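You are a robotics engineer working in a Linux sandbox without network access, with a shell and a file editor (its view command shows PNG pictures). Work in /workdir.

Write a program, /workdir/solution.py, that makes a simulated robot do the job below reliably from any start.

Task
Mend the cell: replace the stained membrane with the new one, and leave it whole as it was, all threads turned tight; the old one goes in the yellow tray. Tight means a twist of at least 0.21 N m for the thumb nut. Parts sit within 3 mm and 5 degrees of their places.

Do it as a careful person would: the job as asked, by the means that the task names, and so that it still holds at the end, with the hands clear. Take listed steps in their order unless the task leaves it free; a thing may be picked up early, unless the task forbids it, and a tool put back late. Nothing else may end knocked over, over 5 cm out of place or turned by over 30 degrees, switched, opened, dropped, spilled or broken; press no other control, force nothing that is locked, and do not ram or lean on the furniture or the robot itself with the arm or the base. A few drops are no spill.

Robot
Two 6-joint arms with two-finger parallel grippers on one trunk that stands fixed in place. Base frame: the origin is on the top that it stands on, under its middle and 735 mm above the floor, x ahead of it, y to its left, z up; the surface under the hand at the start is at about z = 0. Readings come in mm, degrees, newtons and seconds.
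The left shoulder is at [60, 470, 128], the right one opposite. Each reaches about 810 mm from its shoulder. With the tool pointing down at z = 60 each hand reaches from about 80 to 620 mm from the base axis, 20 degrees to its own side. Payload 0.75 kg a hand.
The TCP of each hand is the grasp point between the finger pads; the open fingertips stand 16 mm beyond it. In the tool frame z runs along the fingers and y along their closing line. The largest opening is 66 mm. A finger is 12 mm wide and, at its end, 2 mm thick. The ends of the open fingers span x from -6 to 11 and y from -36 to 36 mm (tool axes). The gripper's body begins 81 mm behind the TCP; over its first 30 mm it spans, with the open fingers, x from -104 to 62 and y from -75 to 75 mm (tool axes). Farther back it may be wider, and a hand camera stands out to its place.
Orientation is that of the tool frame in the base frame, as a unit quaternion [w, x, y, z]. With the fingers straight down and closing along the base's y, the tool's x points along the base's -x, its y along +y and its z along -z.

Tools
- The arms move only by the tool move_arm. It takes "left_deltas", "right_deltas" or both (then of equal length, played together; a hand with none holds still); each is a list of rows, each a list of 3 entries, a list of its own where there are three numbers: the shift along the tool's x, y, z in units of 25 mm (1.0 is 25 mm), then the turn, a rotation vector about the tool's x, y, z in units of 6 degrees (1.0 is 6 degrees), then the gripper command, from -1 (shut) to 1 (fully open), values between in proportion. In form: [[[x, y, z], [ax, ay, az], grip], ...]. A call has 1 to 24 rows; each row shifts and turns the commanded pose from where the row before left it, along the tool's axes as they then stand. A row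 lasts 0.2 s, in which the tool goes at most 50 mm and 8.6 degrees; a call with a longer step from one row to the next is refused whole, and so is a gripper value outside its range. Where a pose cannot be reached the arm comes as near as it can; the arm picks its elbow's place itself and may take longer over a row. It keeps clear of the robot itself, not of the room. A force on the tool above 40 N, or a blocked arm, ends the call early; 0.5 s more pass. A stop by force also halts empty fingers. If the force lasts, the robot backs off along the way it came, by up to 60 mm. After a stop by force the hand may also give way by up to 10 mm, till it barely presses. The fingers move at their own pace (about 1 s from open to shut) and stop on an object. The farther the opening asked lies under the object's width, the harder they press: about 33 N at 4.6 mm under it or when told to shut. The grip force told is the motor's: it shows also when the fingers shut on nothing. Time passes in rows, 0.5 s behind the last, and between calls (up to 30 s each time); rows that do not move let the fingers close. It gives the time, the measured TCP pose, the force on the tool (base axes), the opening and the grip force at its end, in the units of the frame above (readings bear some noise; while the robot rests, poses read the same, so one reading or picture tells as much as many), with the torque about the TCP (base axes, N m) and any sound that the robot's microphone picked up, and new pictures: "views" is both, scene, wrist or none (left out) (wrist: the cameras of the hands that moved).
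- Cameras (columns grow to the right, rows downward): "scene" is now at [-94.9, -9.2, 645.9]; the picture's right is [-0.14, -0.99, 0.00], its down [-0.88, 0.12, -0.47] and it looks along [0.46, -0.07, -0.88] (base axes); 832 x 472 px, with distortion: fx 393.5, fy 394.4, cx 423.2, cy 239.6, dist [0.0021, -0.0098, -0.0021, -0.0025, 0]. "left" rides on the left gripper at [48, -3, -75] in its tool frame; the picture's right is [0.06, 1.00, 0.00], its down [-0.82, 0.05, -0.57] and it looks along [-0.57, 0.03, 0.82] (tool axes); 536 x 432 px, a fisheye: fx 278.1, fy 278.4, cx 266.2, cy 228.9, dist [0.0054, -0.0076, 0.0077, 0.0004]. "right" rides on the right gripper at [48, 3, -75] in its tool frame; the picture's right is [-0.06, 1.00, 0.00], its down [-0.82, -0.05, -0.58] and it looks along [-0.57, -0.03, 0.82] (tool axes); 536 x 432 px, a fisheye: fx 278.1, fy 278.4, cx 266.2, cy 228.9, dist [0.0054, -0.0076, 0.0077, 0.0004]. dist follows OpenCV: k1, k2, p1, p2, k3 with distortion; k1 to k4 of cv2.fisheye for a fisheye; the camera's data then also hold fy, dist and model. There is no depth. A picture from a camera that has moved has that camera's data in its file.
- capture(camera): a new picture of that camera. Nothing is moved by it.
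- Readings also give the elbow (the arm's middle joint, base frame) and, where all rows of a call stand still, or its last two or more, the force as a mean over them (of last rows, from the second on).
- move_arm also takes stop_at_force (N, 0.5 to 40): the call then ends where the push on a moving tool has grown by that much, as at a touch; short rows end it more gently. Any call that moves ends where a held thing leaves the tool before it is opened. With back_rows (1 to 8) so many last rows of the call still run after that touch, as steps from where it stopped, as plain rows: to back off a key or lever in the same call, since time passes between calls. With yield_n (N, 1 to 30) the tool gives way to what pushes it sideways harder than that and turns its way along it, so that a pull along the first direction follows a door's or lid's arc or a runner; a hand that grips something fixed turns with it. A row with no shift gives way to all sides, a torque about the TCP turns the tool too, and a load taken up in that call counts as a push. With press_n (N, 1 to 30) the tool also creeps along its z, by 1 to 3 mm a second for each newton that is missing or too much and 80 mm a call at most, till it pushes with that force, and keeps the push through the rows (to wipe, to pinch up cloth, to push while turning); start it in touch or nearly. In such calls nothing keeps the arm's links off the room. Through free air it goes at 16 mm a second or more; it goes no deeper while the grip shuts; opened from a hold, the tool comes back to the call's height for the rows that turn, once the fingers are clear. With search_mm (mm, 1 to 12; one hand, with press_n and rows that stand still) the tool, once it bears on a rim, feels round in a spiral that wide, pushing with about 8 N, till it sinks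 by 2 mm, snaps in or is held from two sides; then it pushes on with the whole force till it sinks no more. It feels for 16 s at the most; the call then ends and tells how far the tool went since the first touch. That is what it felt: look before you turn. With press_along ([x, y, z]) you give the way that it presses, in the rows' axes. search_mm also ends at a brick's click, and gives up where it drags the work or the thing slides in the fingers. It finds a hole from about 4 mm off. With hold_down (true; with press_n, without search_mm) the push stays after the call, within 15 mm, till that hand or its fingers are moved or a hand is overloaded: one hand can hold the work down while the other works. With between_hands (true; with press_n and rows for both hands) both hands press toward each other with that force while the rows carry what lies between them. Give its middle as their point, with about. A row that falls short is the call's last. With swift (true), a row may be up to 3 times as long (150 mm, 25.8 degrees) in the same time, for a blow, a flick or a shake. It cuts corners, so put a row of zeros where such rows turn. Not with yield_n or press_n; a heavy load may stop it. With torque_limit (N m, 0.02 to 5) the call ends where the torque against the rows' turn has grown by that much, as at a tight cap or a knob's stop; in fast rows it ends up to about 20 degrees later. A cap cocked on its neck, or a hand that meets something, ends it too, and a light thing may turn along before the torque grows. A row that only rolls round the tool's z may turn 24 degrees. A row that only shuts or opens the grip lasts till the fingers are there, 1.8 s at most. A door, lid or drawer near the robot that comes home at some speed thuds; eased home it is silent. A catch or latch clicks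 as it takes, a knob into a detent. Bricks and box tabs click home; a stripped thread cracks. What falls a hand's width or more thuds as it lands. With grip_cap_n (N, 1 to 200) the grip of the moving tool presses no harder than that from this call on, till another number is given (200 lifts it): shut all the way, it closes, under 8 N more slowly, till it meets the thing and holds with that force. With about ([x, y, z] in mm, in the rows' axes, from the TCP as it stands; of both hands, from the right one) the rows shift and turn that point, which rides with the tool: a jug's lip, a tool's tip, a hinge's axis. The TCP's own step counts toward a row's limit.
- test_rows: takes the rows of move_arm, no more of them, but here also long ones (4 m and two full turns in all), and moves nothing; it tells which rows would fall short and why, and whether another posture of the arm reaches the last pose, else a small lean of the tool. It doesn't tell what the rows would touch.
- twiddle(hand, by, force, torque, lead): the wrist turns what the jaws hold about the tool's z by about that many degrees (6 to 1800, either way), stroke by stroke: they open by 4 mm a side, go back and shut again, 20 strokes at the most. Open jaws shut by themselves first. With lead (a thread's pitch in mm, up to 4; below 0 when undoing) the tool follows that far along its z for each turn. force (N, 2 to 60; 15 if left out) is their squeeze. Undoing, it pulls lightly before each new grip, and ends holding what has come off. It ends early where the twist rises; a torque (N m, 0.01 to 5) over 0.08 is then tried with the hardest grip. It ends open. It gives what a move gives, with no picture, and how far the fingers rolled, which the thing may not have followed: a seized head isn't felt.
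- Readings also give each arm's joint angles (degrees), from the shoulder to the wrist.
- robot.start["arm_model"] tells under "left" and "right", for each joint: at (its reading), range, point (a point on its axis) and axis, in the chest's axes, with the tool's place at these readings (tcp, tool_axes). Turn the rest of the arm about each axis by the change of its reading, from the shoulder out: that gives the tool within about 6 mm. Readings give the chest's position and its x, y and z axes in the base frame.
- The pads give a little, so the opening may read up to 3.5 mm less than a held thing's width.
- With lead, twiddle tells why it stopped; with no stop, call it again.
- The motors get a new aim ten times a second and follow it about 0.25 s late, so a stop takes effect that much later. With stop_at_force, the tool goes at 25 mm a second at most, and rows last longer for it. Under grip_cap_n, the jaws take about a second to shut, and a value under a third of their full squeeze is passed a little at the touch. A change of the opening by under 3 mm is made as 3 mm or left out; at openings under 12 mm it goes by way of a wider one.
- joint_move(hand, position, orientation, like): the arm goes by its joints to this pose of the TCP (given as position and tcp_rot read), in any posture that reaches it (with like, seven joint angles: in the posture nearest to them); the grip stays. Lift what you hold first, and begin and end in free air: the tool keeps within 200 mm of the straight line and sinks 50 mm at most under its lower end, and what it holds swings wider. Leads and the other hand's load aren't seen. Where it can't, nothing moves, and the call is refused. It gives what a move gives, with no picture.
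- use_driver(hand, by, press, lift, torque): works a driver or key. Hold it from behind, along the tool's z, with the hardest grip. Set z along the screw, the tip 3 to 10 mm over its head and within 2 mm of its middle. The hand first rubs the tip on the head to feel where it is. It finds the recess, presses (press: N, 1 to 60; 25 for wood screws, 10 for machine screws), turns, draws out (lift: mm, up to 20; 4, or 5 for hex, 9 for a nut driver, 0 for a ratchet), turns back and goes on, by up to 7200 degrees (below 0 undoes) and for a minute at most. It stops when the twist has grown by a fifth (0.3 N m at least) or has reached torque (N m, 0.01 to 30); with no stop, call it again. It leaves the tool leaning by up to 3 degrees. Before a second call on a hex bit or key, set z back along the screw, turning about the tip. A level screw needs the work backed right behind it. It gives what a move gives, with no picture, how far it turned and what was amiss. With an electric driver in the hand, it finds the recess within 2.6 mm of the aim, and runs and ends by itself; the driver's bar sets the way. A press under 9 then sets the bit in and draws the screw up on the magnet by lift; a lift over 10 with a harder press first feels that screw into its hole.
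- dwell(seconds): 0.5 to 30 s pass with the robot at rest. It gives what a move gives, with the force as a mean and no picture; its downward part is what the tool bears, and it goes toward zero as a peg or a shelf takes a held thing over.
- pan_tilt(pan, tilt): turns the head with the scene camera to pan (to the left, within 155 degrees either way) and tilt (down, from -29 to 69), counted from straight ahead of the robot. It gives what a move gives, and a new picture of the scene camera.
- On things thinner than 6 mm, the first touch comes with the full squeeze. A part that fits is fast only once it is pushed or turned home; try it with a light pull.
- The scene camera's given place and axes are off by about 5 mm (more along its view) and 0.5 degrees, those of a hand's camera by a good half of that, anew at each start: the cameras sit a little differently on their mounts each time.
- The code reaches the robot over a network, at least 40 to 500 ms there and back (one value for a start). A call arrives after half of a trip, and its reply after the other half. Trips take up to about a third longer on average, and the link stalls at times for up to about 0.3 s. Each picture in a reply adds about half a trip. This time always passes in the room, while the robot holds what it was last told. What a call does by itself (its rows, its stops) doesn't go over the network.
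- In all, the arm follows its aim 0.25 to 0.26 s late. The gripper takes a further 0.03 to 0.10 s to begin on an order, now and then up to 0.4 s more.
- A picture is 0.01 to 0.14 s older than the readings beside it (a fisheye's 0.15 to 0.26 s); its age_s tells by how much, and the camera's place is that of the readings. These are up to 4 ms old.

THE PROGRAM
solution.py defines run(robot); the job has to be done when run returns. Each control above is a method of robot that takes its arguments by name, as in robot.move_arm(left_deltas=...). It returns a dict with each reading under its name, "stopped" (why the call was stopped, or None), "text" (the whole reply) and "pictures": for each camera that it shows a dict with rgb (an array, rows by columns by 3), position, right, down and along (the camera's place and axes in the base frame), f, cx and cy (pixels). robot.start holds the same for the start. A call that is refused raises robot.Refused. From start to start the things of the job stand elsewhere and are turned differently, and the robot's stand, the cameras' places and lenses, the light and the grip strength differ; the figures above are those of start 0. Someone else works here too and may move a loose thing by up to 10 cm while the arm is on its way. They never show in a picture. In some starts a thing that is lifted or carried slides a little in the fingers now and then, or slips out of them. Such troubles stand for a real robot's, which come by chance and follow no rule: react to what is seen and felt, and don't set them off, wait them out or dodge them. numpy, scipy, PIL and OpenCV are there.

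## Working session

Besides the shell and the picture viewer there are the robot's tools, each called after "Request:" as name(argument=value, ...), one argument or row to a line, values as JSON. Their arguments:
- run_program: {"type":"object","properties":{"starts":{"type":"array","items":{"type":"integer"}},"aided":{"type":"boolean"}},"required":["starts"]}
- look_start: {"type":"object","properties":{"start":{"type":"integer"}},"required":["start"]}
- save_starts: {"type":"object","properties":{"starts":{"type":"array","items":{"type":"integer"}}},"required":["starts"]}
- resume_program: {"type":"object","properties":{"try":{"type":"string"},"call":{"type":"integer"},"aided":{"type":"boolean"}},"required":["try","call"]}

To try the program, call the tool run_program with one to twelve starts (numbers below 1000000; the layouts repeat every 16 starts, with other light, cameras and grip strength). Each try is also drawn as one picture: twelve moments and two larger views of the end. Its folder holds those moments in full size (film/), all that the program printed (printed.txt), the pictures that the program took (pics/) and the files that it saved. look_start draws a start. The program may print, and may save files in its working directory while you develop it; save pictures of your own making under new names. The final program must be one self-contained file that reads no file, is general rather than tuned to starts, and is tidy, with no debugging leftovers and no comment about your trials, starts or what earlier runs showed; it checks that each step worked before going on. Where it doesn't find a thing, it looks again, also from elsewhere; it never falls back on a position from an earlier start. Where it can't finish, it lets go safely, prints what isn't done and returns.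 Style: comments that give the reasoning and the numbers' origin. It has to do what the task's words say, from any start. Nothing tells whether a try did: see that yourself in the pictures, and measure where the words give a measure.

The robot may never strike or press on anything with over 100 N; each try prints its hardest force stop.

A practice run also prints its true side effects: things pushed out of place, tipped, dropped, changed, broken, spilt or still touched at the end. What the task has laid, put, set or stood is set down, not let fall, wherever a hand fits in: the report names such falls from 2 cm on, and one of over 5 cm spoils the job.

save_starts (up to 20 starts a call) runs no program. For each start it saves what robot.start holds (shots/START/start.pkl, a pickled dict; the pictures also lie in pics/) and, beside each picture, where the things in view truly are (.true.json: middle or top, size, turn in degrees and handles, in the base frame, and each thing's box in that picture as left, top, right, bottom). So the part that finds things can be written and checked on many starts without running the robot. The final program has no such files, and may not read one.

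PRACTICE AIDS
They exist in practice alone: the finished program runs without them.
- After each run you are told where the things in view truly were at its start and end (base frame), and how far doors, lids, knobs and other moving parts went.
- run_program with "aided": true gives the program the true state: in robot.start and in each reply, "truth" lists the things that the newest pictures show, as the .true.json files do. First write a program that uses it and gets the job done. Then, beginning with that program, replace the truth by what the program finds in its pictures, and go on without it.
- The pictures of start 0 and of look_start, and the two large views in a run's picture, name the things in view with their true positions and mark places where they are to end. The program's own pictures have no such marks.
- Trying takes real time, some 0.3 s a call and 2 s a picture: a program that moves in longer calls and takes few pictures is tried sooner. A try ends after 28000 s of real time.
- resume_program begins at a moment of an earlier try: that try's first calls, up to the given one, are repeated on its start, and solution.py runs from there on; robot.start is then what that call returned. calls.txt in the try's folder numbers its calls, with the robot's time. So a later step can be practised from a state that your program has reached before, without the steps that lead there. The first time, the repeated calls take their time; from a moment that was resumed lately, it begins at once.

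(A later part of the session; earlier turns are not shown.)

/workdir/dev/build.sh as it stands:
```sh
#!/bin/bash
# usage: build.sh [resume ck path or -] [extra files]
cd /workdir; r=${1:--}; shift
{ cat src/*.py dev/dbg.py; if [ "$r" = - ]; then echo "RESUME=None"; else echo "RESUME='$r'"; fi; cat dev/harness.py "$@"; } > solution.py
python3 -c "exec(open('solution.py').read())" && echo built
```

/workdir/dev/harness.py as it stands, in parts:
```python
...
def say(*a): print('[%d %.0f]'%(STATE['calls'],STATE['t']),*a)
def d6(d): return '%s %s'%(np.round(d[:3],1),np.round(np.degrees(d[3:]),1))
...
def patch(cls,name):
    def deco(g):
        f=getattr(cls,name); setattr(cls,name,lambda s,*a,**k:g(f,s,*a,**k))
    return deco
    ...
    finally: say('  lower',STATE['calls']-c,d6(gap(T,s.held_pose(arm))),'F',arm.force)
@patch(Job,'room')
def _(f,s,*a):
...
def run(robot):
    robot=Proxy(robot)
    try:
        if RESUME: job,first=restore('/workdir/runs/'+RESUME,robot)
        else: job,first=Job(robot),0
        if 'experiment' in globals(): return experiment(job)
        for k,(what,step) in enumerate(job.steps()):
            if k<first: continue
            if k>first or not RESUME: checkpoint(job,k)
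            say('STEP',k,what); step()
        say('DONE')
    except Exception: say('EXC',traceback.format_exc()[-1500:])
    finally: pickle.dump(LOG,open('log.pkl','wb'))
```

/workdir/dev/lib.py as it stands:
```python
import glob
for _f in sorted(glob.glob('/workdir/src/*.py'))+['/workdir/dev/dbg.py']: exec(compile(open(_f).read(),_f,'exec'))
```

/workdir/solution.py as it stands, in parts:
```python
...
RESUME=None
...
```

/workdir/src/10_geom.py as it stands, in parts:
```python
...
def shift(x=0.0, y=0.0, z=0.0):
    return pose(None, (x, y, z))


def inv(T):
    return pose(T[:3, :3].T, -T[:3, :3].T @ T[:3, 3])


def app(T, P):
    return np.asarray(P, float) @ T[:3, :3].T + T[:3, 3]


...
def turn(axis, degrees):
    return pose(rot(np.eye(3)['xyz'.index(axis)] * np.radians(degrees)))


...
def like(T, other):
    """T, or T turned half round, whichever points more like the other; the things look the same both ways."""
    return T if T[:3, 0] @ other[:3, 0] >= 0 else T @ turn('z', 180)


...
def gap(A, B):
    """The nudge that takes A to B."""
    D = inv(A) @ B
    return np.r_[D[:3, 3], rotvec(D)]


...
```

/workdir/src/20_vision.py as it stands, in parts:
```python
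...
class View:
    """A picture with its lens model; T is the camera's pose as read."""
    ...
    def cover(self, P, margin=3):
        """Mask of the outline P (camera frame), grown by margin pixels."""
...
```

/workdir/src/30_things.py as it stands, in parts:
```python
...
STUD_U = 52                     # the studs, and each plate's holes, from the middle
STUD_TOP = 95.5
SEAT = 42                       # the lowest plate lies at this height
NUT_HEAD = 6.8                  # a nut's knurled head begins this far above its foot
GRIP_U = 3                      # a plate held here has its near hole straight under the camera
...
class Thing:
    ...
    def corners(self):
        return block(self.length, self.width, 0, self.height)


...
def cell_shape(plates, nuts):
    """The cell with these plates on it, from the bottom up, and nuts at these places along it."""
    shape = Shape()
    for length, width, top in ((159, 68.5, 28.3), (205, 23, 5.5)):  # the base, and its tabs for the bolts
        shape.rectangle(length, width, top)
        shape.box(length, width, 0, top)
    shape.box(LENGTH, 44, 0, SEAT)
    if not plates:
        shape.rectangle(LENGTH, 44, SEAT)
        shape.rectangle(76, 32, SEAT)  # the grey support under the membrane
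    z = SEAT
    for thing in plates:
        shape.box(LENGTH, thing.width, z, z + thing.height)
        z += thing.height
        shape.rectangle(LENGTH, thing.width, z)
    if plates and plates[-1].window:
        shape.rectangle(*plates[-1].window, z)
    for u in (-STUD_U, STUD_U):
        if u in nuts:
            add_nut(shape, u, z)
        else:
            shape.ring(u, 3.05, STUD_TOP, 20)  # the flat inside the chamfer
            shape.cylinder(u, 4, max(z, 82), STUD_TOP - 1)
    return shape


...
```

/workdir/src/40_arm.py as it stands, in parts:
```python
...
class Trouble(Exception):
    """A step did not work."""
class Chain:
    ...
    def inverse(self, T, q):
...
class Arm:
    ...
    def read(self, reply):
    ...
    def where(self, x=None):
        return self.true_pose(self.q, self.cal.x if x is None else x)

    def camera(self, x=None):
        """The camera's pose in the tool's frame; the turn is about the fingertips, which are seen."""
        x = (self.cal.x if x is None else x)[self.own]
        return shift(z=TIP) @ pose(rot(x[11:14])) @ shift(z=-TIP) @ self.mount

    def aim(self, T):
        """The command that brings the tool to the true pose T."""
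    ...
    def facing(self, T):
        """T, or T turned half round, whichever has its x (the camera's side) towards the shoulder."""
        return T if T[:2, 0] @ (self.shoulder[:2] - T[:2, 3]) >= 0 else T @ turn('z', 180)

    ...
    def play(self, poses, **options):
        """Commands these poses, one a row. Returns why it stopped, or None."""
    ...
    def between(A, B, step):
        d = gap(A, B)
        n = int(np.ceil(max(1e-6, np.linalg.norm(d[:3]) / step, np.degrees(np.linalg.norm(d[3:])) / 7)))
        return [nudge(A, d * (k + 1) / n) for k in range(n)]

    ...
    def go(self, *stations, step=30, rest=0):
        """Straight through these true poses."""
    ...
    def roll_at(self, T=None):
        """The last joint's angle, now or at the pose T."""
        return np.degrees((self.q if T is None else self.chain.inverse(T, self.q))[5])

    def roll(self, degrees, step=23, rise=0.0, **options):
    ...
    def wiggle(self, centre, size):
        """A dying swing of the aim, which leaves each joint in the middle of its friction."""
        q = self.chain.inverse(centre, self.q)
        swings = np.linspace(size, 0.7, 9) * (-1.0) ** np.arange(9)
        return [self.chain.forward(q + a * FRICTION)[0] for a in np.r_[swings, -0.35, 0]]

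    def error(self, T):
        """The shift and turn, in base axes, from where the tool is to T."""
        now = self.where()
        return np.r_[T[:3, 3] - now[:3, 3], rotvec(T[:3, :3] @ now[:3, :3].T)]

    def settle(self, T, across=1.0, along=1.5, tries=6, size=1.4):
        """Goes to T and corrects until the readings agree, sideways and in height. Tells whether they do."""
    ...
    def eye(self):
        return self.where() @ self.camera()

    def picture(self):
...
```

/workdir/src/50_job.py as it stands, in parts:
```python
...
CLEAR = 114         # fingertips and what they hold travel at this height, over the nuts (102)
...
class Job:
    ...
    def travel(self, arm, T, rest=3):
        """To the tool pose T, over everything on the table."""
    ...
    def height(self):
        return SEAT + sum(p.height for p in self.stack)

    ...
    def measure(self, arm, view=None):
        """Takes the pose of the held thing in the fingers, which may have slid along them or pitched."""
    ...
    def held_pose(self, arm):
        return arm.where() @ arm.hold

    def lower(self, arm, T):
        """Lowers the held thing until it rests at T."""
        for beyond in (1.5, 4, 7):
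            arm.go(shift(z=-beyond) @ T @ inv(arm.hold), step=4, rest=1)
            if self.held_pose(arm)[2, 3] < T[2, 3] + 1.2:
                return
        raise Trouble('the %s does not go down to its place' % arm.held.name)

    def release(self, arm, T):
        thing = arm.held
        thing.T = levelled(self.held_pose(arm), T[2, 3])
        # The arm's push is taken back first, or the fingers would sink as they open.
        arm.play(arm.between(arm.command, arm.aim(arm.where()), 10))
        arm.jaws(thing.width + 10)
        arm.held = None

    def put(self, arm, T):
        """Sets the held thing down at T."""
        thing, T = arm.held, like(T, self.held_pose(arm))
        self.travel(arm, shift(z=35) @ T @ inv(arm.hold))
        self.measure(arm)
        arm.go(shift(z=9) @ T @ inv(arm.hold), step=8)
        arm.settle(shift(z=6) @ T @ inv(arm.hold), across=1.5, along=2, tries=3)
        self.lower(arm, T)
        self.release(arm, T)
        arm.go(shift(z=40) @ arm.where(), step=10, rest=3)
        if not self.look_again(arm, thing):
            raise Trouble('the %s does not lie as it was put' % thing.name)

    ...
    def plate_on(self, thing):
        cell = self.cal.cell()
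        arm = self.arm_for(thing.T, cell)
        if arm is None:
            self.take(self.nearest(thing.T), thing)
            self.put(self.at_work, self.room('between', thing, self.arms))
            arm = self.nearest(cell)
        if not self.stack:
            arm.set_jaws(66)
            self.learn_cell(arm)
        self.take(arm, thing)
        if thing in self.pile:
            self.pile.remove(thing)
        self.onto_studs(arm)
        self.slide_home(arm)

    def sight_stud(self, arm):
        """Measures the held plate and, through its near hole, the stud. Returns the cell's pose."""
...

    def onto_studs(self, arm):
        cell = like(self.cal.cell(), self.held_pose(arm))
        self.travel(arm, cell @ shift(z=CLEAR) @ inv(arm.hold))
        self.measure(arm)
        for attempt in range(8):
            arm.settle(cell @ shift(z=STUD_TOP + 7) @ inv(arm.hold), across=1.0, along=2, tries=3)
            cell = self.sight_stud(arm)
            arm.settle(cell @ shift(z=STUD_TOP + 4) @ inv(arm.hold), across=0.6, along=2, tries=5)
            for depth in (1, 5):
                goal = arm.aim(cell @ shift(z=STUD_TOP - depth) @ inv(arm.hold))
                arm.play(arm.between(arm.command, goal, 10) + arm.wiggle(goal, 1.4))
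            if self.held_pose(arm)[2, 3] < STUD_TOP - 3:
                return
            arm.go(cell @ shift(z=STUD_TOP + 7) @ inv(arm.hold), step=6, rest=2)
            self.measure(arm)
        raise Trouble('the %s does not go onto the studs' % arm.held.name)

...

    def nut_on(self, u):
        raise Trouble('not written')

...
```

```bash
cd /workdir && python3 - <<'E'
import re
p='src/40_arm.py'; s=open(p).read()
s=s.replace('''        """The last joint's angle, now or at the pose T."""
        return np.degrees((self.q if T is None else self.chain.inverse(T, self.q))[5])
''','''        """The last joint's angle about the tool's z, now or at the pose T."""
        q = self.q if T is None else self.chain.inverse(T, self.q)
        return np.degrees(q[5]) * np.sign(self.chain.axes[5] @ self.chain.T0[:3, 2])
''')
open(p,'w').write(s)
p='src/50_job.py'; s=open(p).read()
a=s.index('    def lower(self, arm, T):'); b=s.index('    def release(')
s=s[:a]+'''    def lower(self, arm, T):
        """Lowers the held thing until it rests at about T; the arm then pushes with a few newtons."""
        z = np.inf
        for beyond in (0, 2, 4, 6):
            arm.go(shift(z=-beyond) @ T @ inv(arm.hold), step=4, rest=1)
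            before, z = z, self.held_pose(arm)[2, 3]
            if before - z < 0.8 and z < T[2, 3] + 2.5:
                return
        raise Trouble('the %s does not come to rest at its place' % arm.held.name)

'''+s[b:]
a=s.index('    def onto_studs(self, arm):'); b=s.index('        self.release(arm, T)\n        self.stack.append')
s=s[:a]+'''    def shake_down(self, arm, cell, z, tries):
        """Shakes the held plate down the studs to the height z, never pushing far beyond where it is."""
        stuck = 0
        while stuck < tries:
            before = self.held_pose(arm)[2, 3]
            if before < z + 2:
                return True
            T = cell @ shift(z=max(z, before - 7)) @ inv(arm.hold)
            goal = arm.aim(T)
            arm.play(arm.between(arm.command, goal, 10) + arm.wiggle(goal, 1.4 + 0.4 * stuck))
            stuck = stuck + 1 if self.held_pose(arm)[2, 3] > before - 1.5 else 0
            arm.trim += arm.error(T) * [0.5, 0.5, 0, 0.5, 0.5, 0.5]
        return False

    def onto_studs(self, arm):
        cell = like(self.cal.cell(), self.held_pose(arm))
        self.travel(arm, cell @ shift(z=CLEAR) @ inv(arm.hold))
        self.measure(arm)
        for attempt in range(8):
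            arm.settle(cell @ shift(z=STUD_TOP + 7) @ inv(arm.hold), across=1.0, along=2, tries=3)
            cell = self.sight_stud(arm)
            arm.settle(cell @ shift(z=STUD_TOP + 4) @ inv(arm.hold), across=0.6, along=2, tries=5)
            if self.shake_down(arm, cell, STUD_TOP - 7, 2):
                return cell
            arm.go(cell @ shift(z=STUD_TOP + 7) @ inv(arm.hold), step=6, rest=2)
            self.measure(arm)
        raise Trouble('the %s does not go onto the studs' % arm.held.name)

    def slide_home(self, arm, cell):
        thing = arm.held
        T = cell @ shift(z=self.height())
        # A plate that rubs on a stud catches on the ledge where the thread ends.
        if not self.shake_down(arm, cell, max(self.height(), LEDGE - 7), 5):
            raise Trouble('the %s sticks on the studs' % thing.name)
        self.lower(arm, T)
'''+s[b:]
s=s.replace('''        self.onto_studs(arm)
        self.slide_home(arm)
''','''        self.slide_home(arm, self.onto_studs(arm))
''')
a=s.index('    def nut_on(self, u):')
s=s[:a]+'''    def start_thread(self, arm, u):
        """Sets the held nut on its stud and gives it a turn. Tells whether it has taken."""
        thing = arm.held
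        stud = arm.facing(self.stud(u)) @ shift(z=STUD_TOP)
        self.travel(arm, stud @ shift(24, 0, 12) @ like(np.eye(4), np.eye(4)) @ self.upright(arm))
        view = arm.picture()
        self.measure(arm, view)
        view.blind |= view.cover(cv2.convexHull(app(inv(arm.camera()) @ arm.hold, thing.corners()).astype(np.float32)[:, :2], returnPoints=False))
        return False

    def nut_on(self, u):
        raise Trouble('not written')

    def tighten(self, u):
        raise Trouble('not written')
'''
a=s.index('    def start_thread('); b=s.index('    def nut_on(self, u):')
s=s[:a]+s[b:]
open(p,'w').write(s)
p='src/30_things.py'; s=open(p).read()
s=s.replace("STUD_TOP = 95.5\n","STUD_TOP = 95.5\nLEDGE = 83                      # where a stud's thread ends and its wider shank begins\n").replace("max(z, 82)","max(z, LEDGE)")
open(p,'w').write(s)
p='dev/harness.py'; s=open(p).read()
s=s.replace("if RESUME: job,first","resume=RESUME and robot.start.get('time_s',1)>0\n        if resume: job,first").replace("if 'experiment' in globals(): return experiment(job)","if resume and 'experiment' in globals(): return experiment(job)").replace("if k>first or not RESUME:","if k>first or not resume:")
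s=s.replace("@patch(Job,'room')","""@patch(Arm,'play')
def _(f,s,poses,**k):
    r=f(s,poses,**k)
    if STATE.get('verbose') and s.held is not None: say('    play',len(poses),'held',d6(gap(STATE['verbose'],s.where()@s.hold)),'F',s.force,'M',s.moment)
    return r
@patch(Job,'shake_down')
def _(f,s,arm,cell,z,n):
    STATE['verbose']=cell
    try: r=f(s,arm,cell,z,n); say('  shake',z,r); return r
    finally: STATE['verbose']=None
@patch(Job,'room')""").replace("if STATE.get('verbose') and","if STATE.get('verbose') is not None and")
open(p,'w').write(s)
E
cat >> dev/lib.py <<'E'
import json
from PIL import Image
def logview(run,e):
    for f in glob.glob('/workdir/runs/%s/pics/*_%s.json'%(run,e['side'])):
        j=json.load(open(f))
        if np.allclose(j['position'],e['pic']['position'],atol=1e-3) and abs(j['age_s']-e['pic']['age_s'])<1e-6:
            return View(dict(e['pic'],rgb=np.array(Image.open(f[:-5]+'.png').convert('RGB'))))
E
dev/build.sh 010_start16/ck_8.pkl
```

```text
built
```

Request:
run_program(
  starts=[16,17,20,25],
  aided=true,
)

```text
start 16: the program ran to its end; ended at 739 s after 384 calls; force stops 0; side effects: none; picture: runs/011_start16/film.png
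truly, at the start (base frame, mm): new membrane middle [153.0, 152.0, 21.0], turned -56.0 degrees; seal frame middle [310.0, -65.0, 51.0], turned -90.0 degrees; feed spacer middle [310.0, -65.0, 57.0], turned -90.0 degrees; cover block middle [310.0, -65.0, 69.0], turned -90.0 degrees; clamp plate middle [310.0, -65.0, 81.0], turned -90.0 degrees; thumb nut middle [310.0, -13.0, 93.0], turned -90.0 degrees; thumb nut middle [310.0, -117.0, 93.0], turned -90.0 degrees; stained membrane middle [310.0, -65.0, 45.0], turned -90.0 degrees; yellow tray inside top [230.0, -300.0, 4.0], turned -90.0 degrees; cell leaflet middle [488.0, -63.0, 133.0], turned -89.0 degrees; tray middle [230.0, -300.0, 14.0], turned -90.0 degrees; membrane rest middle [153.0, 152.0, 9.0], turned -56.0 degrees; model leaflet middle [620.0, -391.0, 133.0], turned 0.0 degrees; box leaflet middle [620.0, 262.0, 133.0], turned -180.0 degrees; oxygen stem middle [382.0, -600.0, 53.0], turned 90.0 degrees; oxygen stem middle [319.0, -600.0, 53.0], turned 90.0 degrees
truly, at the end (base frame, mm): new membrane middle [311.0, -65.0, 45.0], turned -90.0 degrees; seal frame middle [310.0, -66.0, 51.0], turned -90.0 degrees; feed spacer middle [310.0, -64.0, 58.0], turned -90.0 degrees; cover block middle [98.0, -155.0, 16.0], turned -91.0 degrees; clamp plate middle [97.0, -157.0, 4.0], turned -91.0 degrees; thumb nut middle [198.0, 66.0, 9.0], turned -85.0 degrees; thumb nut middle [198.0, -153.0, 9.0], turned -85.0 degrees; stained membrane middle [233.0, -292.0, 7.0], turned -90.0 degrees; yellow tray inside top [234.0, -297.0, 4.0], turned -90.0 degrees; tray middle [234.0, -297.0, 14.0], turned -90.0 degrees; desiccant pot middle [300.0, 470.0, 10.0], turned 175.0 degrees; membrane rest middle [153.0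, 152.0, 9.0], turned -56.0 degrees; powder tin middle [300.0, 590.0, 10.0], turned -170.0 degrees; brown sample box right front ear middle [456.0, 415.0, 2.0], turned to -0.0 degrees (shut 90.0, open 0.0); brown sample box inner wall middle [403.0, 520.0, 2.0], turned to 0.0 degrees (shut 90.0, open 0.0); cell leaflet middle [488.0, -63.0, 133.0], turned -89.0 degrees
truly, parts that move: brown sample box right front ear turns from 90 (shut) to 0 (open) degrees: -0 at the start, -0 to -0 on the way, -0 at the end; brown sample box inner wall turns from 90 (shut) to 0 (open) degrees: 0 at the start, 0 to 0 on the way, 0 at the end
2.2   24.4]
[359 685]   look thing OK q 0.92 n 122 chi 2 [-0.7 -0.1  0.3] [ 0.1  0.4 -0. ] [  92.5 -152.9   24.3]
[362 693]   settle True 2 err [-0.1  0.4  0.3] [ 0.   0.2 -0.1] trim [-3.4  2.2  3.3] [0.7 1.3 0.5]
[363 694]   jaws 0 -> 50.8 32.5 at [  92.4 -156.1   40.8] F [-0.6  2.3  0.2] Mz -0.04
[365 696]   measure feed spacer OK q 0.84 m 0.80 [-0.4 -0.1  0.1] [0.7 0.5 0. ] at [  93.7 -150.3   63.4] true [96.0, -148.0] z62.0 yaw -92.0 tilt 1
[367 701]   measure feed spacer OK q 0.86 m 0.84 [ 0. -0.  0.] [ 0.1  0.  -0. ] at [303.5 -69.  113. ] true [306.0, -67.0] z112.0 yaw -90.0 tilt 0
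[369 707]   settle True 2 err [ 0.  -0.1  1.5] [ 0.1 -0.   0. ] trim [-1.   1.7  4. ] [0.9 0.4 0.3]
[370 707]   measure feed spacer OK q 0.86 m 0.83 [-0.  0. -0.] [-0.1  0.  -0. ] at [307.7 -67.  101. ] true [310.0, -65.0] z99.0 yaw -90.0 tilt 1
[370 707]   look cell OK q 0.99 n 20 chi 0 [-0.2  0.3 -0. ] [-0. -0. -0.] [307.4 -67.2  -0. ]
[371 711]   settle True 1 err [0.2 0.5 0.3] [ 0.1 -0.1  0.1] trim [-1.   1.7  4. ] [0.9 0.4 0.3]
[372 714]     play 12 held [ 0.2 -0.7 93.9] [-0.1 -0.3 -0. ] F [ 2.8  4.5 -0.2] M [-0.05  0.09  0.01]
[373 717]     play 12 held [-0.9 -0.3 90.6] [-0.1  0.1  0.1] F [-1.2 -0.2 -1.4] M [-0.03 -0.05 -0.04]
[374 720]     play 12 held [ 0.6 -0.5 90.4] [-0.1 -0.3 -0. ] F [ 0.6  1.6 -0.4] M [ 0.07 -0.01 -0.02]
[374 720]   shake 88.5 True
[375 723]     play 12 held [-0.6  0.5 83.6] [ 0.2  0.4 -0.2] F [1.1 2.1 0.2] M [-0.07  0.12 -0.02]
[376 726]     play 12 held [-0.3 -0.2 77.5] [-0.   0.1  0.2] F [-1.3 -3.  -0.9] M [ 0.08 -0.13  0.03]
[376 726]   shake 76 True
[378 730]   lower 2 [ 0.5 -0.2  0.8] [ 0.  -0.2 -0.1] F [ -6.4 -11.6   5.3]
[380 732]   jaws 62 -> 61.8 0.1 at [306.8 -69.1  71.5] F [ 2.6  3.4 -0.4] Mz -0.05
[382 735]   look thing OK q 0.85 n 122 chi 3 [ 0.4 -0.4  0.8] [ 0.   0.  -0.1] [307.7 -66.9  54.8]
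[382 735] STEP 11 put on the cover block
[384 738]   spot cover block 0.71 (0.05) [  95.6 -156.8    7.9] yaw 88.6 z 0 true [98.0, -155.0] z8.0 yaw -91.0 tilt 0
[384 738]   look thing FAIL q 0.30 n 90 chi 4 [-0.3 -0.3  0.9] [-0.1 -0.   0.2] 
[384 738] EXC Traceback (most recent call last):
  File "solution.py", line 1405, in run
    say('STEP',k,what); step()
                        ~~~~^^
  File "solution.py", line 1170, in plate_on
    self.take(arm, thing)
    ~~~~~~~~~^^^^^^^^^^^^
  File "solution.py", line 1079, in take
    raise Trouble('the %s is not where it was' % thing.name)
<run_path>.Trouble: the cover block is not where it was

start 17: the program ran to its end; ended at 305 s after 147 calls; force stops 0; side effects: mc nut1 is still touched; picture: runs/011_start17/film.png
truly, at the start (base frame, mm): new membrane middle [93.0, 150.0, 21.0], turned -86.0 degrees; seal frame middle [260.0, 35.0, 51.0], turned -90.0 degrees; feed spacer middle [260.0, 35.0, 57.0], turned -90.0 degrees; cover block middle [260.0, 35.0, 69.0], turned -90.0 degrees; clamp plate middle [260.0, 35.0, 81.0], turned -90.0 degrees; thumb nut middle [260.0, 87.0, 93.0], turned -90.0 degrees; thumb nut middle [260.0, -17.0, 93.0], turned -90.0 degrees; stained membrane middle [260.0, 35.0, 45.0], turned -90.0 degrees; yellow tray inside top [180.0, -200.0, 4.0], turned -90.0 degrees; cell leaflet middle [454.0, 35.0, 133.0], turned -90.0 degrees; tray middle [180.0, -200.0, 14.0], turned -90.0 degrees; membrane rest middle [93.0, 150.0, 9.0], turned -86.0 degrees; model leaflet middle [570.0, -291.0, 133.0], turned 0.0 degrees; box leaflet middle [570.0, 362.0, 133.0], turned -180.0 degrees; oxygen stem middle [332.0, -500.0, 53.0], turned 90.0 degrees; oxygen stem middle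 [269.0, -500.0, 53.0], turned 90.0 degrees
truly, at the end (base frame, mm): new membrane middle [93.0, 150.0, 21.0], turned -86.0 degrees; seal frame middle [260.0, 35.0, 51.0], turned -90.0 degrees; feed spacer middle [260.0, 35.0, 57.0], turned -90.0 degrees; cover block middle [260.0, 35.0, 69.0], turned -90.0 degrees; clamp plate middle [260.0, 35.0, 81.0], turned -90.0 degrees; thumb nut middle [157.0, 239.0, 9.0], turned -145.0 degrees; thumb nut middle [78.0, -170.0, 9.0], turned -89.0 degrees; stained membrane middle [260.0, 35.0, 45.0], turned -90.0 degrees; yellow tray inside top [180.0, -200.0, 4.0], turned -90.0 degrees; tray middle [180.0, -200.0, 14.0], turned -90.0 degrees; membrane rest middle [93.0, 150.0, 9.0], turned -86.0 degrees; oxygen stem middle [205.0, -500.0, 53.0], turned 90.0 degrees; desiccant pot middle [250.0, 570.0, 10.0], turned 175.0 degrees; oxygen stem middle [269.0, -500.0, 53.0], turned 90.0 degrees; brown sample box right front ear middle [406.0, 515.0, 2.0], turned to -0.0 degrees (shut 90.0, open 0.0); oxygen stem middle [332.0, -500.0, 53.0], turned 90.0 degrees
truly, parts that move: brown sample box right front ear turns from 90 (shut) to 0 (open) degrees: -0 at the start, -0 to -0 on the way, -0 at the end; brown sample box inner wall turns from 90 (shut) to 0 (open) degrees: 0 at the start, 0 to 0 on the way, 0 at the end
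 -0.15 open 26.5
[118 248]   jaws 40 -> 39.5 0.0 at [262.1 -15.9 110.9] F [ 5.5 12.7  1.5] Mz -0.13
[119 251]   roll 330 -> 164.3 at [261.7 -16.6 110. ] F [ 5.9 12.8  1.2] Mz 0.1 open 39.5
[120 253]   jaws 0 -> 26.5 33.2 at [261.2 -16.5 110. ] F [ 2.4  8.4 -0.2] Mz -0.06
[122 257]   roll -330 -> -164.7 at [261.4 -16.7 112.7] F [ -2.   -2.3 -20.4] Mz -0.16 open 26.5
[124 260]   jaws 40 -> 40.6 0.1 at [261.4 -16.5 112.5] F [0.8 3.5 0.2] Mz -0.04
[125 264]   roll 330 -> 164.3 at [261.5 -17.3 111.5] F [ 4.2  8.9 -0.4] Mz 0.11 open 40.6
[126 265]   jaws 0 -> 26.4 32.9 at [261.  -16.8 111.2] F [ 6.7 13.6  1.1] Mz 0.11
[128 270]   roll -330 -> -164.3 at [261.3 -16.5 114.3] F [ -0.4   0.6 -19.2] Mz -0.18 open 26.4
[130 272]   jaws 40 -> 40.4 0.1 at [261.6 -15.9 112.8] F [ 5.1 13.2  0.3] Mz -0.11
[131 276]   roll 330 -> 164.4 at [260.7 -17.  113.1] F [ 2.8  6.4 -0.2] Mz 0.12 open 40.4
[132 278]   jaws 0 -> 26.8 32.9 at [261.1 -17.1 113.2] F [2.8 8.4 0.1] Mz 0.12
[134 282]   roll -330 -> -164.6 at [261.3 -16.9 127.2] F [ 3.2  8.4 -0.8] Mz -0.06 open 26.8
[136 285]   roll 140 -> -25.4 at [261.2 -18.2 138.6] F [ 0.6  0.2 -3.1] Mz 0.08 open 26.8
[137 285]   measure thumb nut OK q 0.70 m 0.84 [0.7 0.1 2.2] [0.  0.2 0. ] at [261.2 -19.3 118.5] true [260.0, -18.0] z116.0 yaw -88.0 tilt 0
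[138 285]   room -52 [  80. -172.] 90
[140 291]   measure thumb nut OK q 0.64 m 0.78 [ 0.2 -0.   0.2] [ 0.4 -0.2 -0. ] at [  81.5 -174.8   32.3] true [80.0, -173.0] z29.0 yaw -89.0 tilt 1
[143 300]   settle True 2 err [-0.1  0.4  0.1] [ 0.1 -0.1 -0.3] trim [-2.5  0.4  1.6] [-0.   0.9  0.2]
[147 305]   lower 4 [-1.7 -0.   1.8] [0.1 1.  0.1] F [-0.8 -5.3 31.5]
[147 305] EXC Traceback (most recent call last):
  File "solution.py", line 1405, in run
    say('STEP',k,what); step()
                        ~~~~^^
  File "solution.py", line 1270, in nut_off
    self.put(arm, self.room(u, thing, [arm]))
    ~~~~~~~~^^^^^^^^^^^^^^^^^^^^^^^^^^^^^^^^^
  File "solution.py", line 1131, in put
    self.lower(arm, T)
    ~~~~~~~~~~^^^^^^^^
  File "solution.py", line 1323, in <lambda>
    f=getattr(cls,name); setattr(cls,name,lambda s,*a,**k:g(f,s,*a,**k))
                                                          ~^^^^^^^^^^^^
  File "solution.py", line 1355, in _
    try: return f(s,arm,T)
                ~^^^^^^^^^
  File "solution.py", line 1114, in lower
    raise Trouble('the %s does not come to rest at its place' % arm.held.name)
<run_path>.Trouble: the thumb nut does not come to rest at its place

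start 20: the program ran to its end; ended at 45 s after 16 calls; force stops 0; side effects: none; picture: runs/011_start20/film.png
truly, at the start (base frame, mm): new membrane middle [223.0, 315.0, 21.0], turned -102.0 degrees; seal frame middle [310.0, 35.0, 51.0], turned -90.0 degrees; feed spacer middle [310.0, 35.0, 57.0], turned -90.0 degrees; cover block middle [310.0, 35.0, 69.0], turned -90.0 degrees; clamp plate middle [310.0, 35.0, 81.0], turned -90.0 degrees; thumb nut middle [310.0, 87.0, 93.0], turned -90.0 degrees; thumb nut middle [310.0, -17.0, 93.0], turned -90.0 degrees; stained membrane middle [310.0, 35.0, 45.0], turned -90.0 degrees; yellow tray inside top [230.0, -200.0, 4.0], turned -90.0 degrees; cell leaflet middle [504.0, 35.0, 133.0], turned -90.0 degrees; tray middle [230.0, -200.0, 14.0], turned -90.0 degrees; membrane rest middle [223.0, 315.0, 9.0], turned -102.0 degrees; model leaflet middle [620.0, -291.0, 133.0], turned 0.0 degrees; box leaflet middle [620.0, 362.0, 133.0], turned -180.0 degrees; oxygen stem middle [319.0, -500.0, 53.0], turned 90.0 degrees; oxygen stem middle [382.0, -500.0, 53.0], turned 90.0 degrees
truly, at the end (base frame, mm): new membrane middle [223.0, 315.0, 21.0], turned -102.0 degrees; seal frame middle [310.0, 35.0, 51.0], turned -90.0 degrees; feed spacer middle [310.0, 35.0, 57.0], turned -90.0 degrees; cover block middle [310.0, 35.0, 69.0], turned -90.0 degrees; clamp plate middle [310.0, 35.0, 81.0], turned -90.0 degrees; thumb nut middle [310.0, 87.0, 93.0], turned -90.0 degrees; thumb nut middle [310.0, -17.0, 93.0], turned -90.0 degrees; stained membrane middle [310.0, 35.0, 45.0], turned -90.0 degrees; yellow tray inside top [230.0, -200.0, 4.0], turned -90.0 degrees; cell leaflet middle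 [504.0, 35.0, 133.0], turned -90.0 degrees; membrane rest middle [223.0, 315.0, 9.0], turned -102.0 degrees; tray middle [230.0, -200.0, 14.0], turned -90.0 degrees; desiccant pot middle [300.0, 570.0, 10.0], turned 175.0 degrees; brown sample box right front ear middle [456.0, 515.0, 2.0], turned to -0.0 degrees (shut 90.0, open 0.0); model leaflet middle [620.0, -291.0, 133.0], turned 0.0 degrees; brown sample box inner wall middle [403.0, 620.0, 2.0], turned to 0.0 degrees (shut 90.0, open 0.0)
truly, parts that move: brown sample box right front ear turns from 90 (shut) to 0 (open) degrees: -0 at the start, -0 to -0 on the way, -0 at the end; brown sample box inner wall turns from 90 (shut) to 0 (open) degrees: 0 at the start, 0 to 0 on the way, 0 at the end
[0 0] STEP 0 find the cell, the tray and the new membrane
[3 8]   spot cell 0.61 (0.27) [321.9  35.5   0.6] yaw 90.4 z 0 
[4 12]   spot yellow tray 0.71 (0.00) [ 241.1 -201.5    0.1] yaw 90.1 z 0 
[5 15]   spot new membrane 0.67 (0.13) [231.7 316.9  17.9] yaw 77.8 z 18 true [223.0, 315.0] z18.0 yaw -102.0 tilt 0
[7 24]   mount True 0.92 [ 49.7   1.8 -77. ]
[8 24]   spot cell 0.25 (0.24) [342.6  67.5   4.7] yaw 151.4 z 0 
[8 24]   look cell FAIL q 0.33 n 169 chi 432 [ 32.3 -29.5   9.6] [-8.4 -2.1 52.4] 
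[10 29]   spot cell 0.23 (0.12) [260.8  66.1   4.5] yaw 44.2 z 0 
[10 29]   look cell FAIL q 0.26 n 131 chi 211 [28.4 67.6  7.2] [ 12.4  -2.7 -32.6] 
[12 34]   spot cell 0.22 (0.15) [343.9  69.2  -1.9] yaw 142.5 z 0 
[12 34]   look cell FAIL q 0.27 n 145 chi 227 [ 22.6 -36.8   6.1] [-9.8  6.5 38.7] 
[14 40]   spot cell 0.28 (0.27) [346.7  87.    4.4] yaw 171.4 z 0 
[14 40]   look cell FAIL q 0.28 n 173 chi 659 [ 58.5 -36.    7.2] [-13.6  -7.8  63.7] 
[16 44]   spot cell 0.54 (0.21) [301.9  42.2   2.8] yaw 91.7 z 0 
[16 44]   look cell OK q 0.72 n 164 chi 7 [ 6.9 22.3  3.6] [ 2.7 -3.4  1.5] [311.1  30.   -0.5]
[16 44] EXC Traceback (most recent call last):
  File "solution.py", line 1405, in run
    say('STEP',k,what); step()
                        ~~~~^^
  File "solution.py", line 951, in survey
    self.learn_cell(arm)
    ~~~~~~~~~~~~~~~^^^^^
  File "solution.py", line 978, in learn_cell
    raise Trouble('the %s hand does not make out the cell' % arm.side)
<run_path>.Trouble: the right hand does not make out the cell

start 25: the program ran to its end; ended at 321 s after 152 calls; force stops 0; side effects: mc nut1 is still touched; picture: runs/011_start25/film.png
truly, at the start (base frame, mm): new membrane middle [306.0, 328.0, 21.0], turned -112.0 degrees; seal frame middle [310.0, 35.0, 51.0], turned -90.0 degrees; feed spacer middle [310.0, 35.0, 57.0], turned -90.0 degrees; cover block middle [310.0, 35.0, 69.0], turned -90.0 degrees; clamp plate middle [310.0, 35.0, 81.0], turned -90.0 degrees; thumb nut middle [310.0, 87.0, 93.0], turned -90.0 degrees; thumb nut middle [310.0, -17.0, 93.0], turned -90.0 degrees; stained membrane middle [310.0, 35.0, 45.0], turned -90.0 degrees; yellow tray inside top [197.0, 75.0, 4.0], turned -94.0 degrees;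 membrane rest middle [306.0, 328.0, 9.0], turned -112.0 degrees; cell leaflet middle [504.0, 35.0, 133.0], turned -90.0 degrees; tray middle [197.0, 75.0, 14.0], turned -94.0 degrees; box leaflet middle [620.0, 361.0, 133.0], turned -180.0 degrees; brown sample box right front ear middle [456.0, 514.0, 2.0], turned to -0.0 degrees (shut 90.0, open 0.0); desiccant pot middle [300.0, 570.0, 10.0], turned 175.0 degrees; brown sample box right side middle [558.0, 514.0, 2.0], turned to -0.0 degrees (shut 90.0, open 0.0)
truly, at the end (base frame, mm): new membrane middle [306.0, 328.0, 21.0], turned -112.0 degrees; seal frame middle [310.0, 35.0, 51.0], turned -90.0 degrees; feed spacer middle [310.0, 35.0, 57.0], turned -90.0 degrees; cover block middle [310.0, 35.0, 69.0], turned -90.0 degrees; clamp plate middle [310.0, 35.0, 81.0], turned -90.0 degrees; thumb nut middle [196.0, -69.0, 9.0], turned -145.0 degrees; thumb nut middle [290.0, -139.0, 9.0], turned -89.0 degrees; stained membrane middle [310.0, 35.0, 45.0], turned -90.0 degrees; yellow tray inside top [197.0, 75.0, 4.0], turned -94.0 degrees; tray middle [197.0, 75.0, 14.0], turned -94.0 degrees; cell leaflet middle [504.0, 35.0, 133.0], turned -90.0 degrees; membrane rest middle [306.0, 328.0, 9.0], turned -112.0 degrees; oxygen stem middle [318.0, -500.0, 53.0], turned 90.0 degrees; oxygen stem middle [255.0, -500.0, 53.0], turned 90.0 degrees; model leaflet middle [620.0, -291.0, 133.0], turned 0.0 degrees; oxygen stem middle [382.0, -500.0, 53.0], turned 90.0 degrees
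truly, parts that move: brown sample box right front ear turns from 90 (shut) to 0 (open) degrees: -0 at the start, -0 to -0 on the way, -0 at the end; brown sample box right side turns from 90 (shut) to 0 (open) degrees: -0 at the start, -0 to -0 on the way, -0 at the end; brown sample box inner wall turns from 90 (shut) to 0 (open) degrees: 0 at the start, 0 to 0 on the way, 0 at the end
 -0.16 open 26.4
[123 264]   jaws 40 -> 40.5 0.2 at [304.7 -15.1 113.5] F [3.2 5.7 0.3] Mz -0.11
[124 268]   roll 330 -> 164.3 at [303.4 -15.6 111.8] F [-2.1 -3.2 -2.8] Mz 0.09 open 40.5
[125 269]   jaws 0 -> 26.4 33.4 at [303.5 -15.4 112. ] F [1.6 4.3 0.6] Mz 0.1
[127 274]   roll -330 -> -164.7 at [303.7 -15.6 114.3] F [ -0.3  -1.1 -16.4] Mz -0.08 open 26.4
[129 276]   jaws 40 -> 40.5 0.0 at [304.1 -14.6 113.6] F [ 5.9 13.5  0.7] Mz -0.11
[130 280]   roll 330 -> 164.4 at [304.2 -15.2 112.8] F [ 3.7  7.9 -0.9] Mz 0.08 open 40.5
[131 281]   jaws 0 -> 26.4 33.4 at [303.4 -14.5 112.8] F [ 7.2 12.5  2.3] Mz 0.11
[133 286]   roll -330 -> -164.6 at [304.4 -14.9 115.1] F [  1.    1.5 -16.5] Mz -0.12 open 26.4
[135 288]   jaws 40 -> 40.5 0.0 at [304.7 -14.3 114.6] F [ 6.2 13.9  0.5] Mz -0.13
[136 292]   roll 330 -> 163.9 at [304.5 -14.4 114.7] F [ 5.4 12.2  1.4] Mz 0.06 open 40.5
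[137 293]   jaws 0 -> 26.7 32.7 at [303.7 -15.1 114.1] F [ 6.4 12.1  1.5] Mz 0.14
[139 298]   roll -330 -> -164.6 at [304.  -16.2 128.7] F [ 0.5  1.6 -2.6] Mz -0.06 open 26.7
[141 301]   roll 140 -> -25.5 at [304.2 -14.7 140.6] F [ 6.5 12.9  1.9] Mz 0.06 open 26.7
[142 301]   measure thumb nut OK q 0.71 m 0.85 [-0.1 -0.   1.2] [0.4 0.2 0. ] at [304.1 -14.6 119.5] true [311.0, -15.0] z117.0 yaw -89.0 tilt 1
[143 301]   room -52 [ 280. -142.] 89
[145 306]   measure thumb nut OK q 0.64 m 0.83 [0.1 0.1 0.1] [ 0.3  0.1 -0. ] at [ 279.2 -145.    34.3] true [287.0, -145.0] z31.0 yaw -89.0 tilt 1
[148 314]   settle True 2 err [-0.3  0.1 -0.7] [-0.1  0.1  0.1] trim [2.8 0.6 1.4] [-0.  -0.4 -0.1]
[152 321]   lower 4 [-3.9  2.6  2.8] [ 0.7  1.2 -0.3] F [ 1.3  3.  20. ]
[152 321] EXC Traceback (most recent call last):
  File "solution.py", line 1405, in run
    say('STEP',k,what); step()
                        ~~~~^^
  File "solution.py", line 1270, in nut_off
    self.put(arm, self.room(u, thing, [arm]))
    ~~~~~~~~^^^^^^^^^^^^^^^^^^^^^^^^^^^^^^^^^
  File "solution.py", line 1131, in put
    self.lower(arm, T)
    ~~~~~~~~~~^^^^^^^^
  File "solution.py", line 1323, in <lambda>
    f=getattr(cls,name); setattr(cls,name,lambda s,*a,**k:g(f,s,*a,**k))
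                                                          ~^^^^^^^^^^^^
  File "solution.py", line 1355, in _
    try: return f(s,arm,T)
                ~^^^^^^^^^
  File "solution.py", line 1114, in lower
    raise Trouble('the %s does not come to rest at its place' % arm.held.name)
<run_path>.Trouble: the thumb nut does not come to rest at its place
```

```bash
cd /workdir && cut -c1-170 runs/011_start16/printed.txt | grep -v "look cell OK\|roll \|jaws 40\|jaws 0 -> 26" | sed -n '/STEP 7/,/STEP 10/p'; grep -h "lower" runs/011*/printed.txt | cut -c1-120
```

```text
[225 420] STEP 7 lay the stained membrane in the tray
[231 432]   settle True 1 err [0.3 0.6 0.3] [-0.1  0.2 -0.1] trim [-1.   2.1  3.1] [0.9 0.3 0.4]
[232 434]   jaws 0 -> 46.8 32.8 at [307.3 -70.8  58.8] F [ 2.7  4.5 -0.9] Mz -0.08
[234 438]   measure stained membrane OK q 0.88 m 0.88 [-1.3 -0.1  1. ] [ 0.6  0.6 -0.1] at [306.9 -66.7 117.6] true [310.0, -65.0] z116.0 yaw -90.0 tilt 0
[235 439]   spot yellow tray 0.71 (0.39) [ 225.5 -299.3    0.1] yaw 89.6 z 0 
[237 445]   measure stained membrane OK q 0.84 m 0.91 [ 0.1 -0.1 -0.5] [-0.1 -0.5  0.1] at [ 221.2 -300.2   38.1] true [228.0, -295.0] z37.0 yaw -89.0 tilt 1
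[240 453]   settle True 2 err [ 0.6  0.8 -0.2] [ 0.3 -0.   0.1] trim [-0.3  1.3 -0.6] [0.1 0.9 0.5]
[242 456]   lower 2 [ 2.2 -1.   0.4] [-0.  -0.1  0.3] F [-5.9 -7.5 12.4]
[244 458]   jaws 58 -> 57.8 0.0 at [ 225.1 -299.9   21. ] F [ 0.4  2.  -0.7] Mz -0.02
[246 460]   look thing OK q 0.90 n 128 chi 2 [-0.5  0.3 -0.8] [ 0.1 -0.  -0.1] [ 226.7 -297.4    3.7]
[246 460] STEP 8 put on the new membrane
[249 467]   mount True 0.97 [ 45.4  -1.3 -71.8]
[250 467]   spot new membrane 0.75 (0.06) [152.  146.8  18.4] yaw 124.6 z 18 true [153.0, 152.0] z18.0 yaw -56.0 tilt 0
[250 467]   look thing OK q 0.89 n 88 chi 0 [-0.  -0.   0.4] [ 0.2  1.  -0. ] [151.1 149.5  18. ]
[252 470]   look thing OK q 0.89 n 88 chi 0 [0.2 0.7 0.2] [-0.1  0.1 -0. ] [150.9 149.3  18. ]
[254 472]   look thing OK q 0.83 n 88 chi 0 [-0.1  0.1 -0.3] [-0.  0.  0.] [150.8 149.3  17.9]
[257 480]   settle True 2 err [-0.1 -0.8 -0.4] [-0.3  0.1 -0. ] trim [-1.  -0.7  0.4] [ 0.3  0.5 -0. ]
[258 482]   jaws 0 -> 46.8 32.5 at [148.9 152.6  35.5] F [ 0.7  0.6 -0.2] Mz -0.03
[260 484]   measure new membrane OK q 0.71 m 0.78 [ 0.2 -0.2 -0.5] [0.2 0.7 0. ] at [152.2 148.6  56.1] true [154.0, 151.0] z56.0 yaw -56.0 tilt 0
[261 484]   room between [162. -62.] 90
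[263 489]   measure new membrane OK q 0.83 m 0.77 [0.1 0.1 0.3] [ 0.1 -0.3 -0.1] at [159.5 -58.1  27.2] true [162.0, -57.0] z26.0 yaw -92.0 tilt 2
[267 500]   settle True 3 err [ 0.1 -0.2  0.6] [-0.1  0.  -0. ] trim [-0.6 -2.5  6.2] [-0.9  0.4 -0.1]
[269 503]   lower 2 [-3.5 -0.9  1.4] [-0.3  0.7  0. ] F [-2.9 15.  -0.6]
[271 505]   jaws 58 -> 57.8 0.2 at [162.9 -61.9  19.3] F [ 0.   0.3 -2.3] Mz -0.05
[273 508]   look thing OK q 0.90 n 88 chi 0 [ 0.2 -0.4 -1.2] [ 0.1  0.2 -0. ] [163.  -65.4  -0. ]
[286 530]   spot new membrane 0.82 (0.02) [163.1 -66.7  -0.2] yaw 88.2 z 0 true [166.0, -64.0] z0.0 yaw -91.0 tilt 0
[286 530]   look thing OK q 0.92 n 88 chi 0 [ 0.  0. -0.] [ 0.  -0.1 -0. ] [163.1 -66.7  -0. ]
[288 533]   look thing OK q 0.92 n 88 chi 1 [-1.   0.  -0.5] [0. 0. 0.] [163.  -67.7  -0.4]
[290 536]   look thing OK q 0.90 n 88 chi 1 [-0.6 -0.2 -0.4] [ 0.1  0.2 -0. ] [163.1 -68.3  -0.2]
[298 558]   settle True 7 err [0.6 0.2 0.6] [ 0.2  0.  -0.1] trim [-3.   2.6  2.2] [0.6 1.1 0.4]
[299 560]   jaws 0 -> 46.8 33.1 at [162.9 -70.3  16.6] F [1.  1.7 0.4] Mz 0.0
[301 562]   measure new membrane OK q 0.82 m 0.85 [ 0.5 -0.3 -0.1] [ 0.2  0.2 -0.1] at [164.2 -66.6  36.8] true [167.0, -63.0] z37.0 yaw -91.0 tilt 0
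[303 565]   measure new membrane OK q 0.76 m 0.81 [-0.  -0.  -0.1] [ 0.1 -0.   0.1] at [304.2 -70.6 113. ] true [307.0, -68.0] z112.0 yaw -91.0 tilt 1
[306 575]   settle False 3 err [0.1 1.3 1.9] [ 0.4 -0.4  0.1] trim [-0.1  2.9  3.7] [0.9 0.4 0.4]
[307 575]   measure new membrane OK q 0.78 m 0.78 [-0. -0.  0.] [-0.1 -0.  -0.1] at [307.5 -68.5 100.6] true [310.0, -66.0] z99.0 yaw -90.0 tilt 1
[308 578]   settle True 1 err [-0.1 -0.3  0.2] [-0.1  0.   0.2] trim [-0.1  2.9  3.7] [0.9 0.4 0.4]
[309 581]     play 12 held [ 2.  -0.5 95.5] [-0.2 -0.6 -0.1] F [0.8 1.6 0.6] M [ 0.13 -0.12  0.  ]
[310 584]     play 12 held [-1.1  0.  91.3] [-0.   0.2  0. ] F [-3.  -3.5 -1.6] M [ 0.06 -0.13  0.02]
[311 587]     play 12 held [-0.6  0.1 88.4] [0.1 0.3 0. ] F [-1.1 -1.9 -1.6] M [ 0.1  -0.01 -0.02]
[311 587]   shake 88.5 True
[312 590]     play 12 held [ 0.3 -0.4 82.3] [-0.1 -0.2  0. ] F [ 0.1  0.9 -1.3] M [0.02 0.04 0.06]
[313 593]     play 12 held [ 0.5 -0.3 76.2] [ 0.1  0.1 -0.1] F [2.  3.7 1. ] M [-0.08  0.07  0.03]
[313 593]   shake 76 True
[315 598]   lower 2 [-0.9  0.1  0. ] [-0.1  0.1  0.1] F [-2.6 -5.9  6.5]
[317 600]   jaws 58 -> 57.8 0.0 at [307.8 -69.9  58.9] F [ 4.6  7.2 -0.3] Mz 0.01
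[319 602]   look thing OK q 0.63 n 88 chi 2 [0.1 0.  0.6] [0.  0.1 0. ] [307.7 -67.2  42.6]
[319 602] STEP 9 put on the seal frame
[321 606]   spot seal frame 0.81 (0.00) [  94.4 -152.9   32.1] yaw 87.0 z 31 true [98.0, -151.0] z31.0 yaw -93.0 tilt 0
[321 606]   look thing OK q 0.92 n 122 chi 3 [ 0.  -0.   0.8] [0. 0. 0.] [  94.5 -153.    31.6]
[323 610]   look thing OK q 0.90 n 122 chi 1 [-0.8 -0.1  0.4] [0.  0.2 0. ] [  94.6 -153.8   31.3]
[325 612]   look thing OK q 0.91 n 122 chi 1 [-0.3 -0.   0.3] [ 0.1  0.3 -0. ] [  94.6 -154.    31.2]
[328 620]   settle True 2 err [-0.3  0.3  0.2] [0.1 0.1 0.1] trim [-2.5  1.6  3.9] [0.5 1.1 0.3]
[329 622]   jaws 0 -> 48.8 33.1 at [  94.4 -157.8   47.9] F [-0.8  2.1 -0.4] Mz -0.01
[331 624]   measure seal frame OK q 0.81 m 0.77 [-0.2 -0.2  0.2] [0.8 0.3 0.1] at [  96.7 -152.4   70.3] true [100.0, -150.0] z69.0 yaw -93.0 tilt 1
[333 628]   measure seal frame OK q 0.82 m 0.84 [-0.1  0.   0. ] [-0. -0.  0.] at [305.4 -70.7 112.3] true [308.0, -68.0] z111.0 yaw -90.0 tilt 0
[336 637]   settle True 3 err [0.6 0.6 0.2] [ 0.2 -0.2  0.1] trim [-0.8  2.6  5.7] [0.9 0.5 0.4]
[337 637]   measure seal frame OK q 0.82 m 0.86 [-0.  0. -0.] [0. 0. 0.] at [306.9 -67.8 102.3] true [309.0, -65.0] z101.0 yaw -90.0 tilt 1
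[342 653]   settle False 5 err [-0.6 -0.6 -0.1] [-0. -0. -0.] trim [-1.   2.4  4.8] [0.8 0.3 0.3]
[343 656]     play 12 held [ 0.2 -0.1 95.3] [-0.2 -0.2 -0.2] F [ 1.   0.6 -0.1] M [-0.06  0.05  0.01]
[344 659]     play 12 held [ 0.4 -0.1 89.8] [ 0.  -0.  -0.1] F [ 1.   1.  -0.2] M [-0.1   0.14 -0.02]
[344 659]   shake 88.5 True
[345 662]     play 12 held [ 0.6 -0.5 84.2] [-0.1 -0.1 -0.1] F [4.6 8.5 0.4] M [-0.03  0.11  0.03]
[346 665]     play 12 held [ 0.9 -0.7 83. ] [-0.3 -0.7 -0. ] F [2.  2.7 2. ] M [ 0.07 -0.07  0.01]
[347 668]     play 12 held [-0.8  0.8 77.1] [0.2 0.3 0.1] F [ 0.9  2.9 -0.6] M [-0.07  0.07  0.02]
[347 668]   shake 76 True
[349 672]   lower 2 [-1.1  0.7  0.9] [ 0.1  0.2 -0. ] F [-0.9  0.1  9.5]
[351 674]   jaws 60 -> 59.8 0.0 at [306.1 -73.3  66.9] F [-1.8 -3.  -1.8] Mz -0.02
[353 676]   look thing OK q 0.81 n 122 chi 2 [-0.5  0.7  0.4] [ 0.1 -0.1  0. ] [307.1 -67.8  48.4]
[353 676] STEP 10 put on the feed spacer
[75 148]   lower 2 [-3.2  0.7  1.3] [0.2 0.7 0.2] F [ -5.4 -16.    2.1]
[136 260]   lower 2 [-1.2  1.3  1.2] [0.2 0.  0.1] F [-3.8 -5.9  4.4]
[158 298]   lower 2 [ 3.7  0.6 -1.9] [ 0.4 -0.4 -0.8] F [-0.9 -3.8  1.9]
[179 338]   lower 2 [ 1.1 -0.9 -0.3] [-0.2 -0.2  0.1] F [-1.1 -8.   4.2]
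[200 377]   lower 2 [0.9 0.1 0.1] [ 0.  -0.3 -0.1] F [-1.3 -8.7 10.4]
[221 416]   lower 2 [ 3.4 -1.8  1. ] [-0.7 -0.7  0.1] F [-0.8 -8.   7.6]
[242 456]   lower 2 [ 2.2 -1.   0.4] [-0.  -0.1  0.3] F [-5.9 -7.5 12.4]
[269 503]   lower 2 [-3.5 -0.9  1.4] [-0.3  0.7  0. ] F [-2.9 15.  -0.6]
[315 598]   lower 2 [-0.9  0.1  0. ] [-0.1  0.1  0.1] F [-2.6 -5.9  6.5]
[349 672]   lower 2 [-1.1  0.7  0.9] [ 0.1  0.2 -0. ] F [-0.9  0.1  9.5]
[378 730]   lower 2 [ 0.5 -0.2  0.8] [ 0.  -0.2 -0.1] F [ -6.4 -11.6   5.3]
[85 180]   lower 2 [ 0.1 -0.5  1.4] [-0.1 -0.1  0.1] F [-2.2  5.3 24.8]
[147 305]   lower 4 [-1.7 -0.   1.8] [0.1 1.  0.1] F [-0.8 -5.3 31.5]
    self.lower(arm, T)
  File "solution.py", line 1114, in lower
[88 190]   lower 2 [-4.6 -1.7  2.3] [-0.1  0.8 -0.1] F [-5.  15.7  4.1]
[152 321]   lower 4 [-3.9  2.6  2.8] [ 0.7  1.2 -0.3] F [ 1.3  3.  20. ]
    self.lower(arm, T)
  File "solution.py", line 1114, in lower
```

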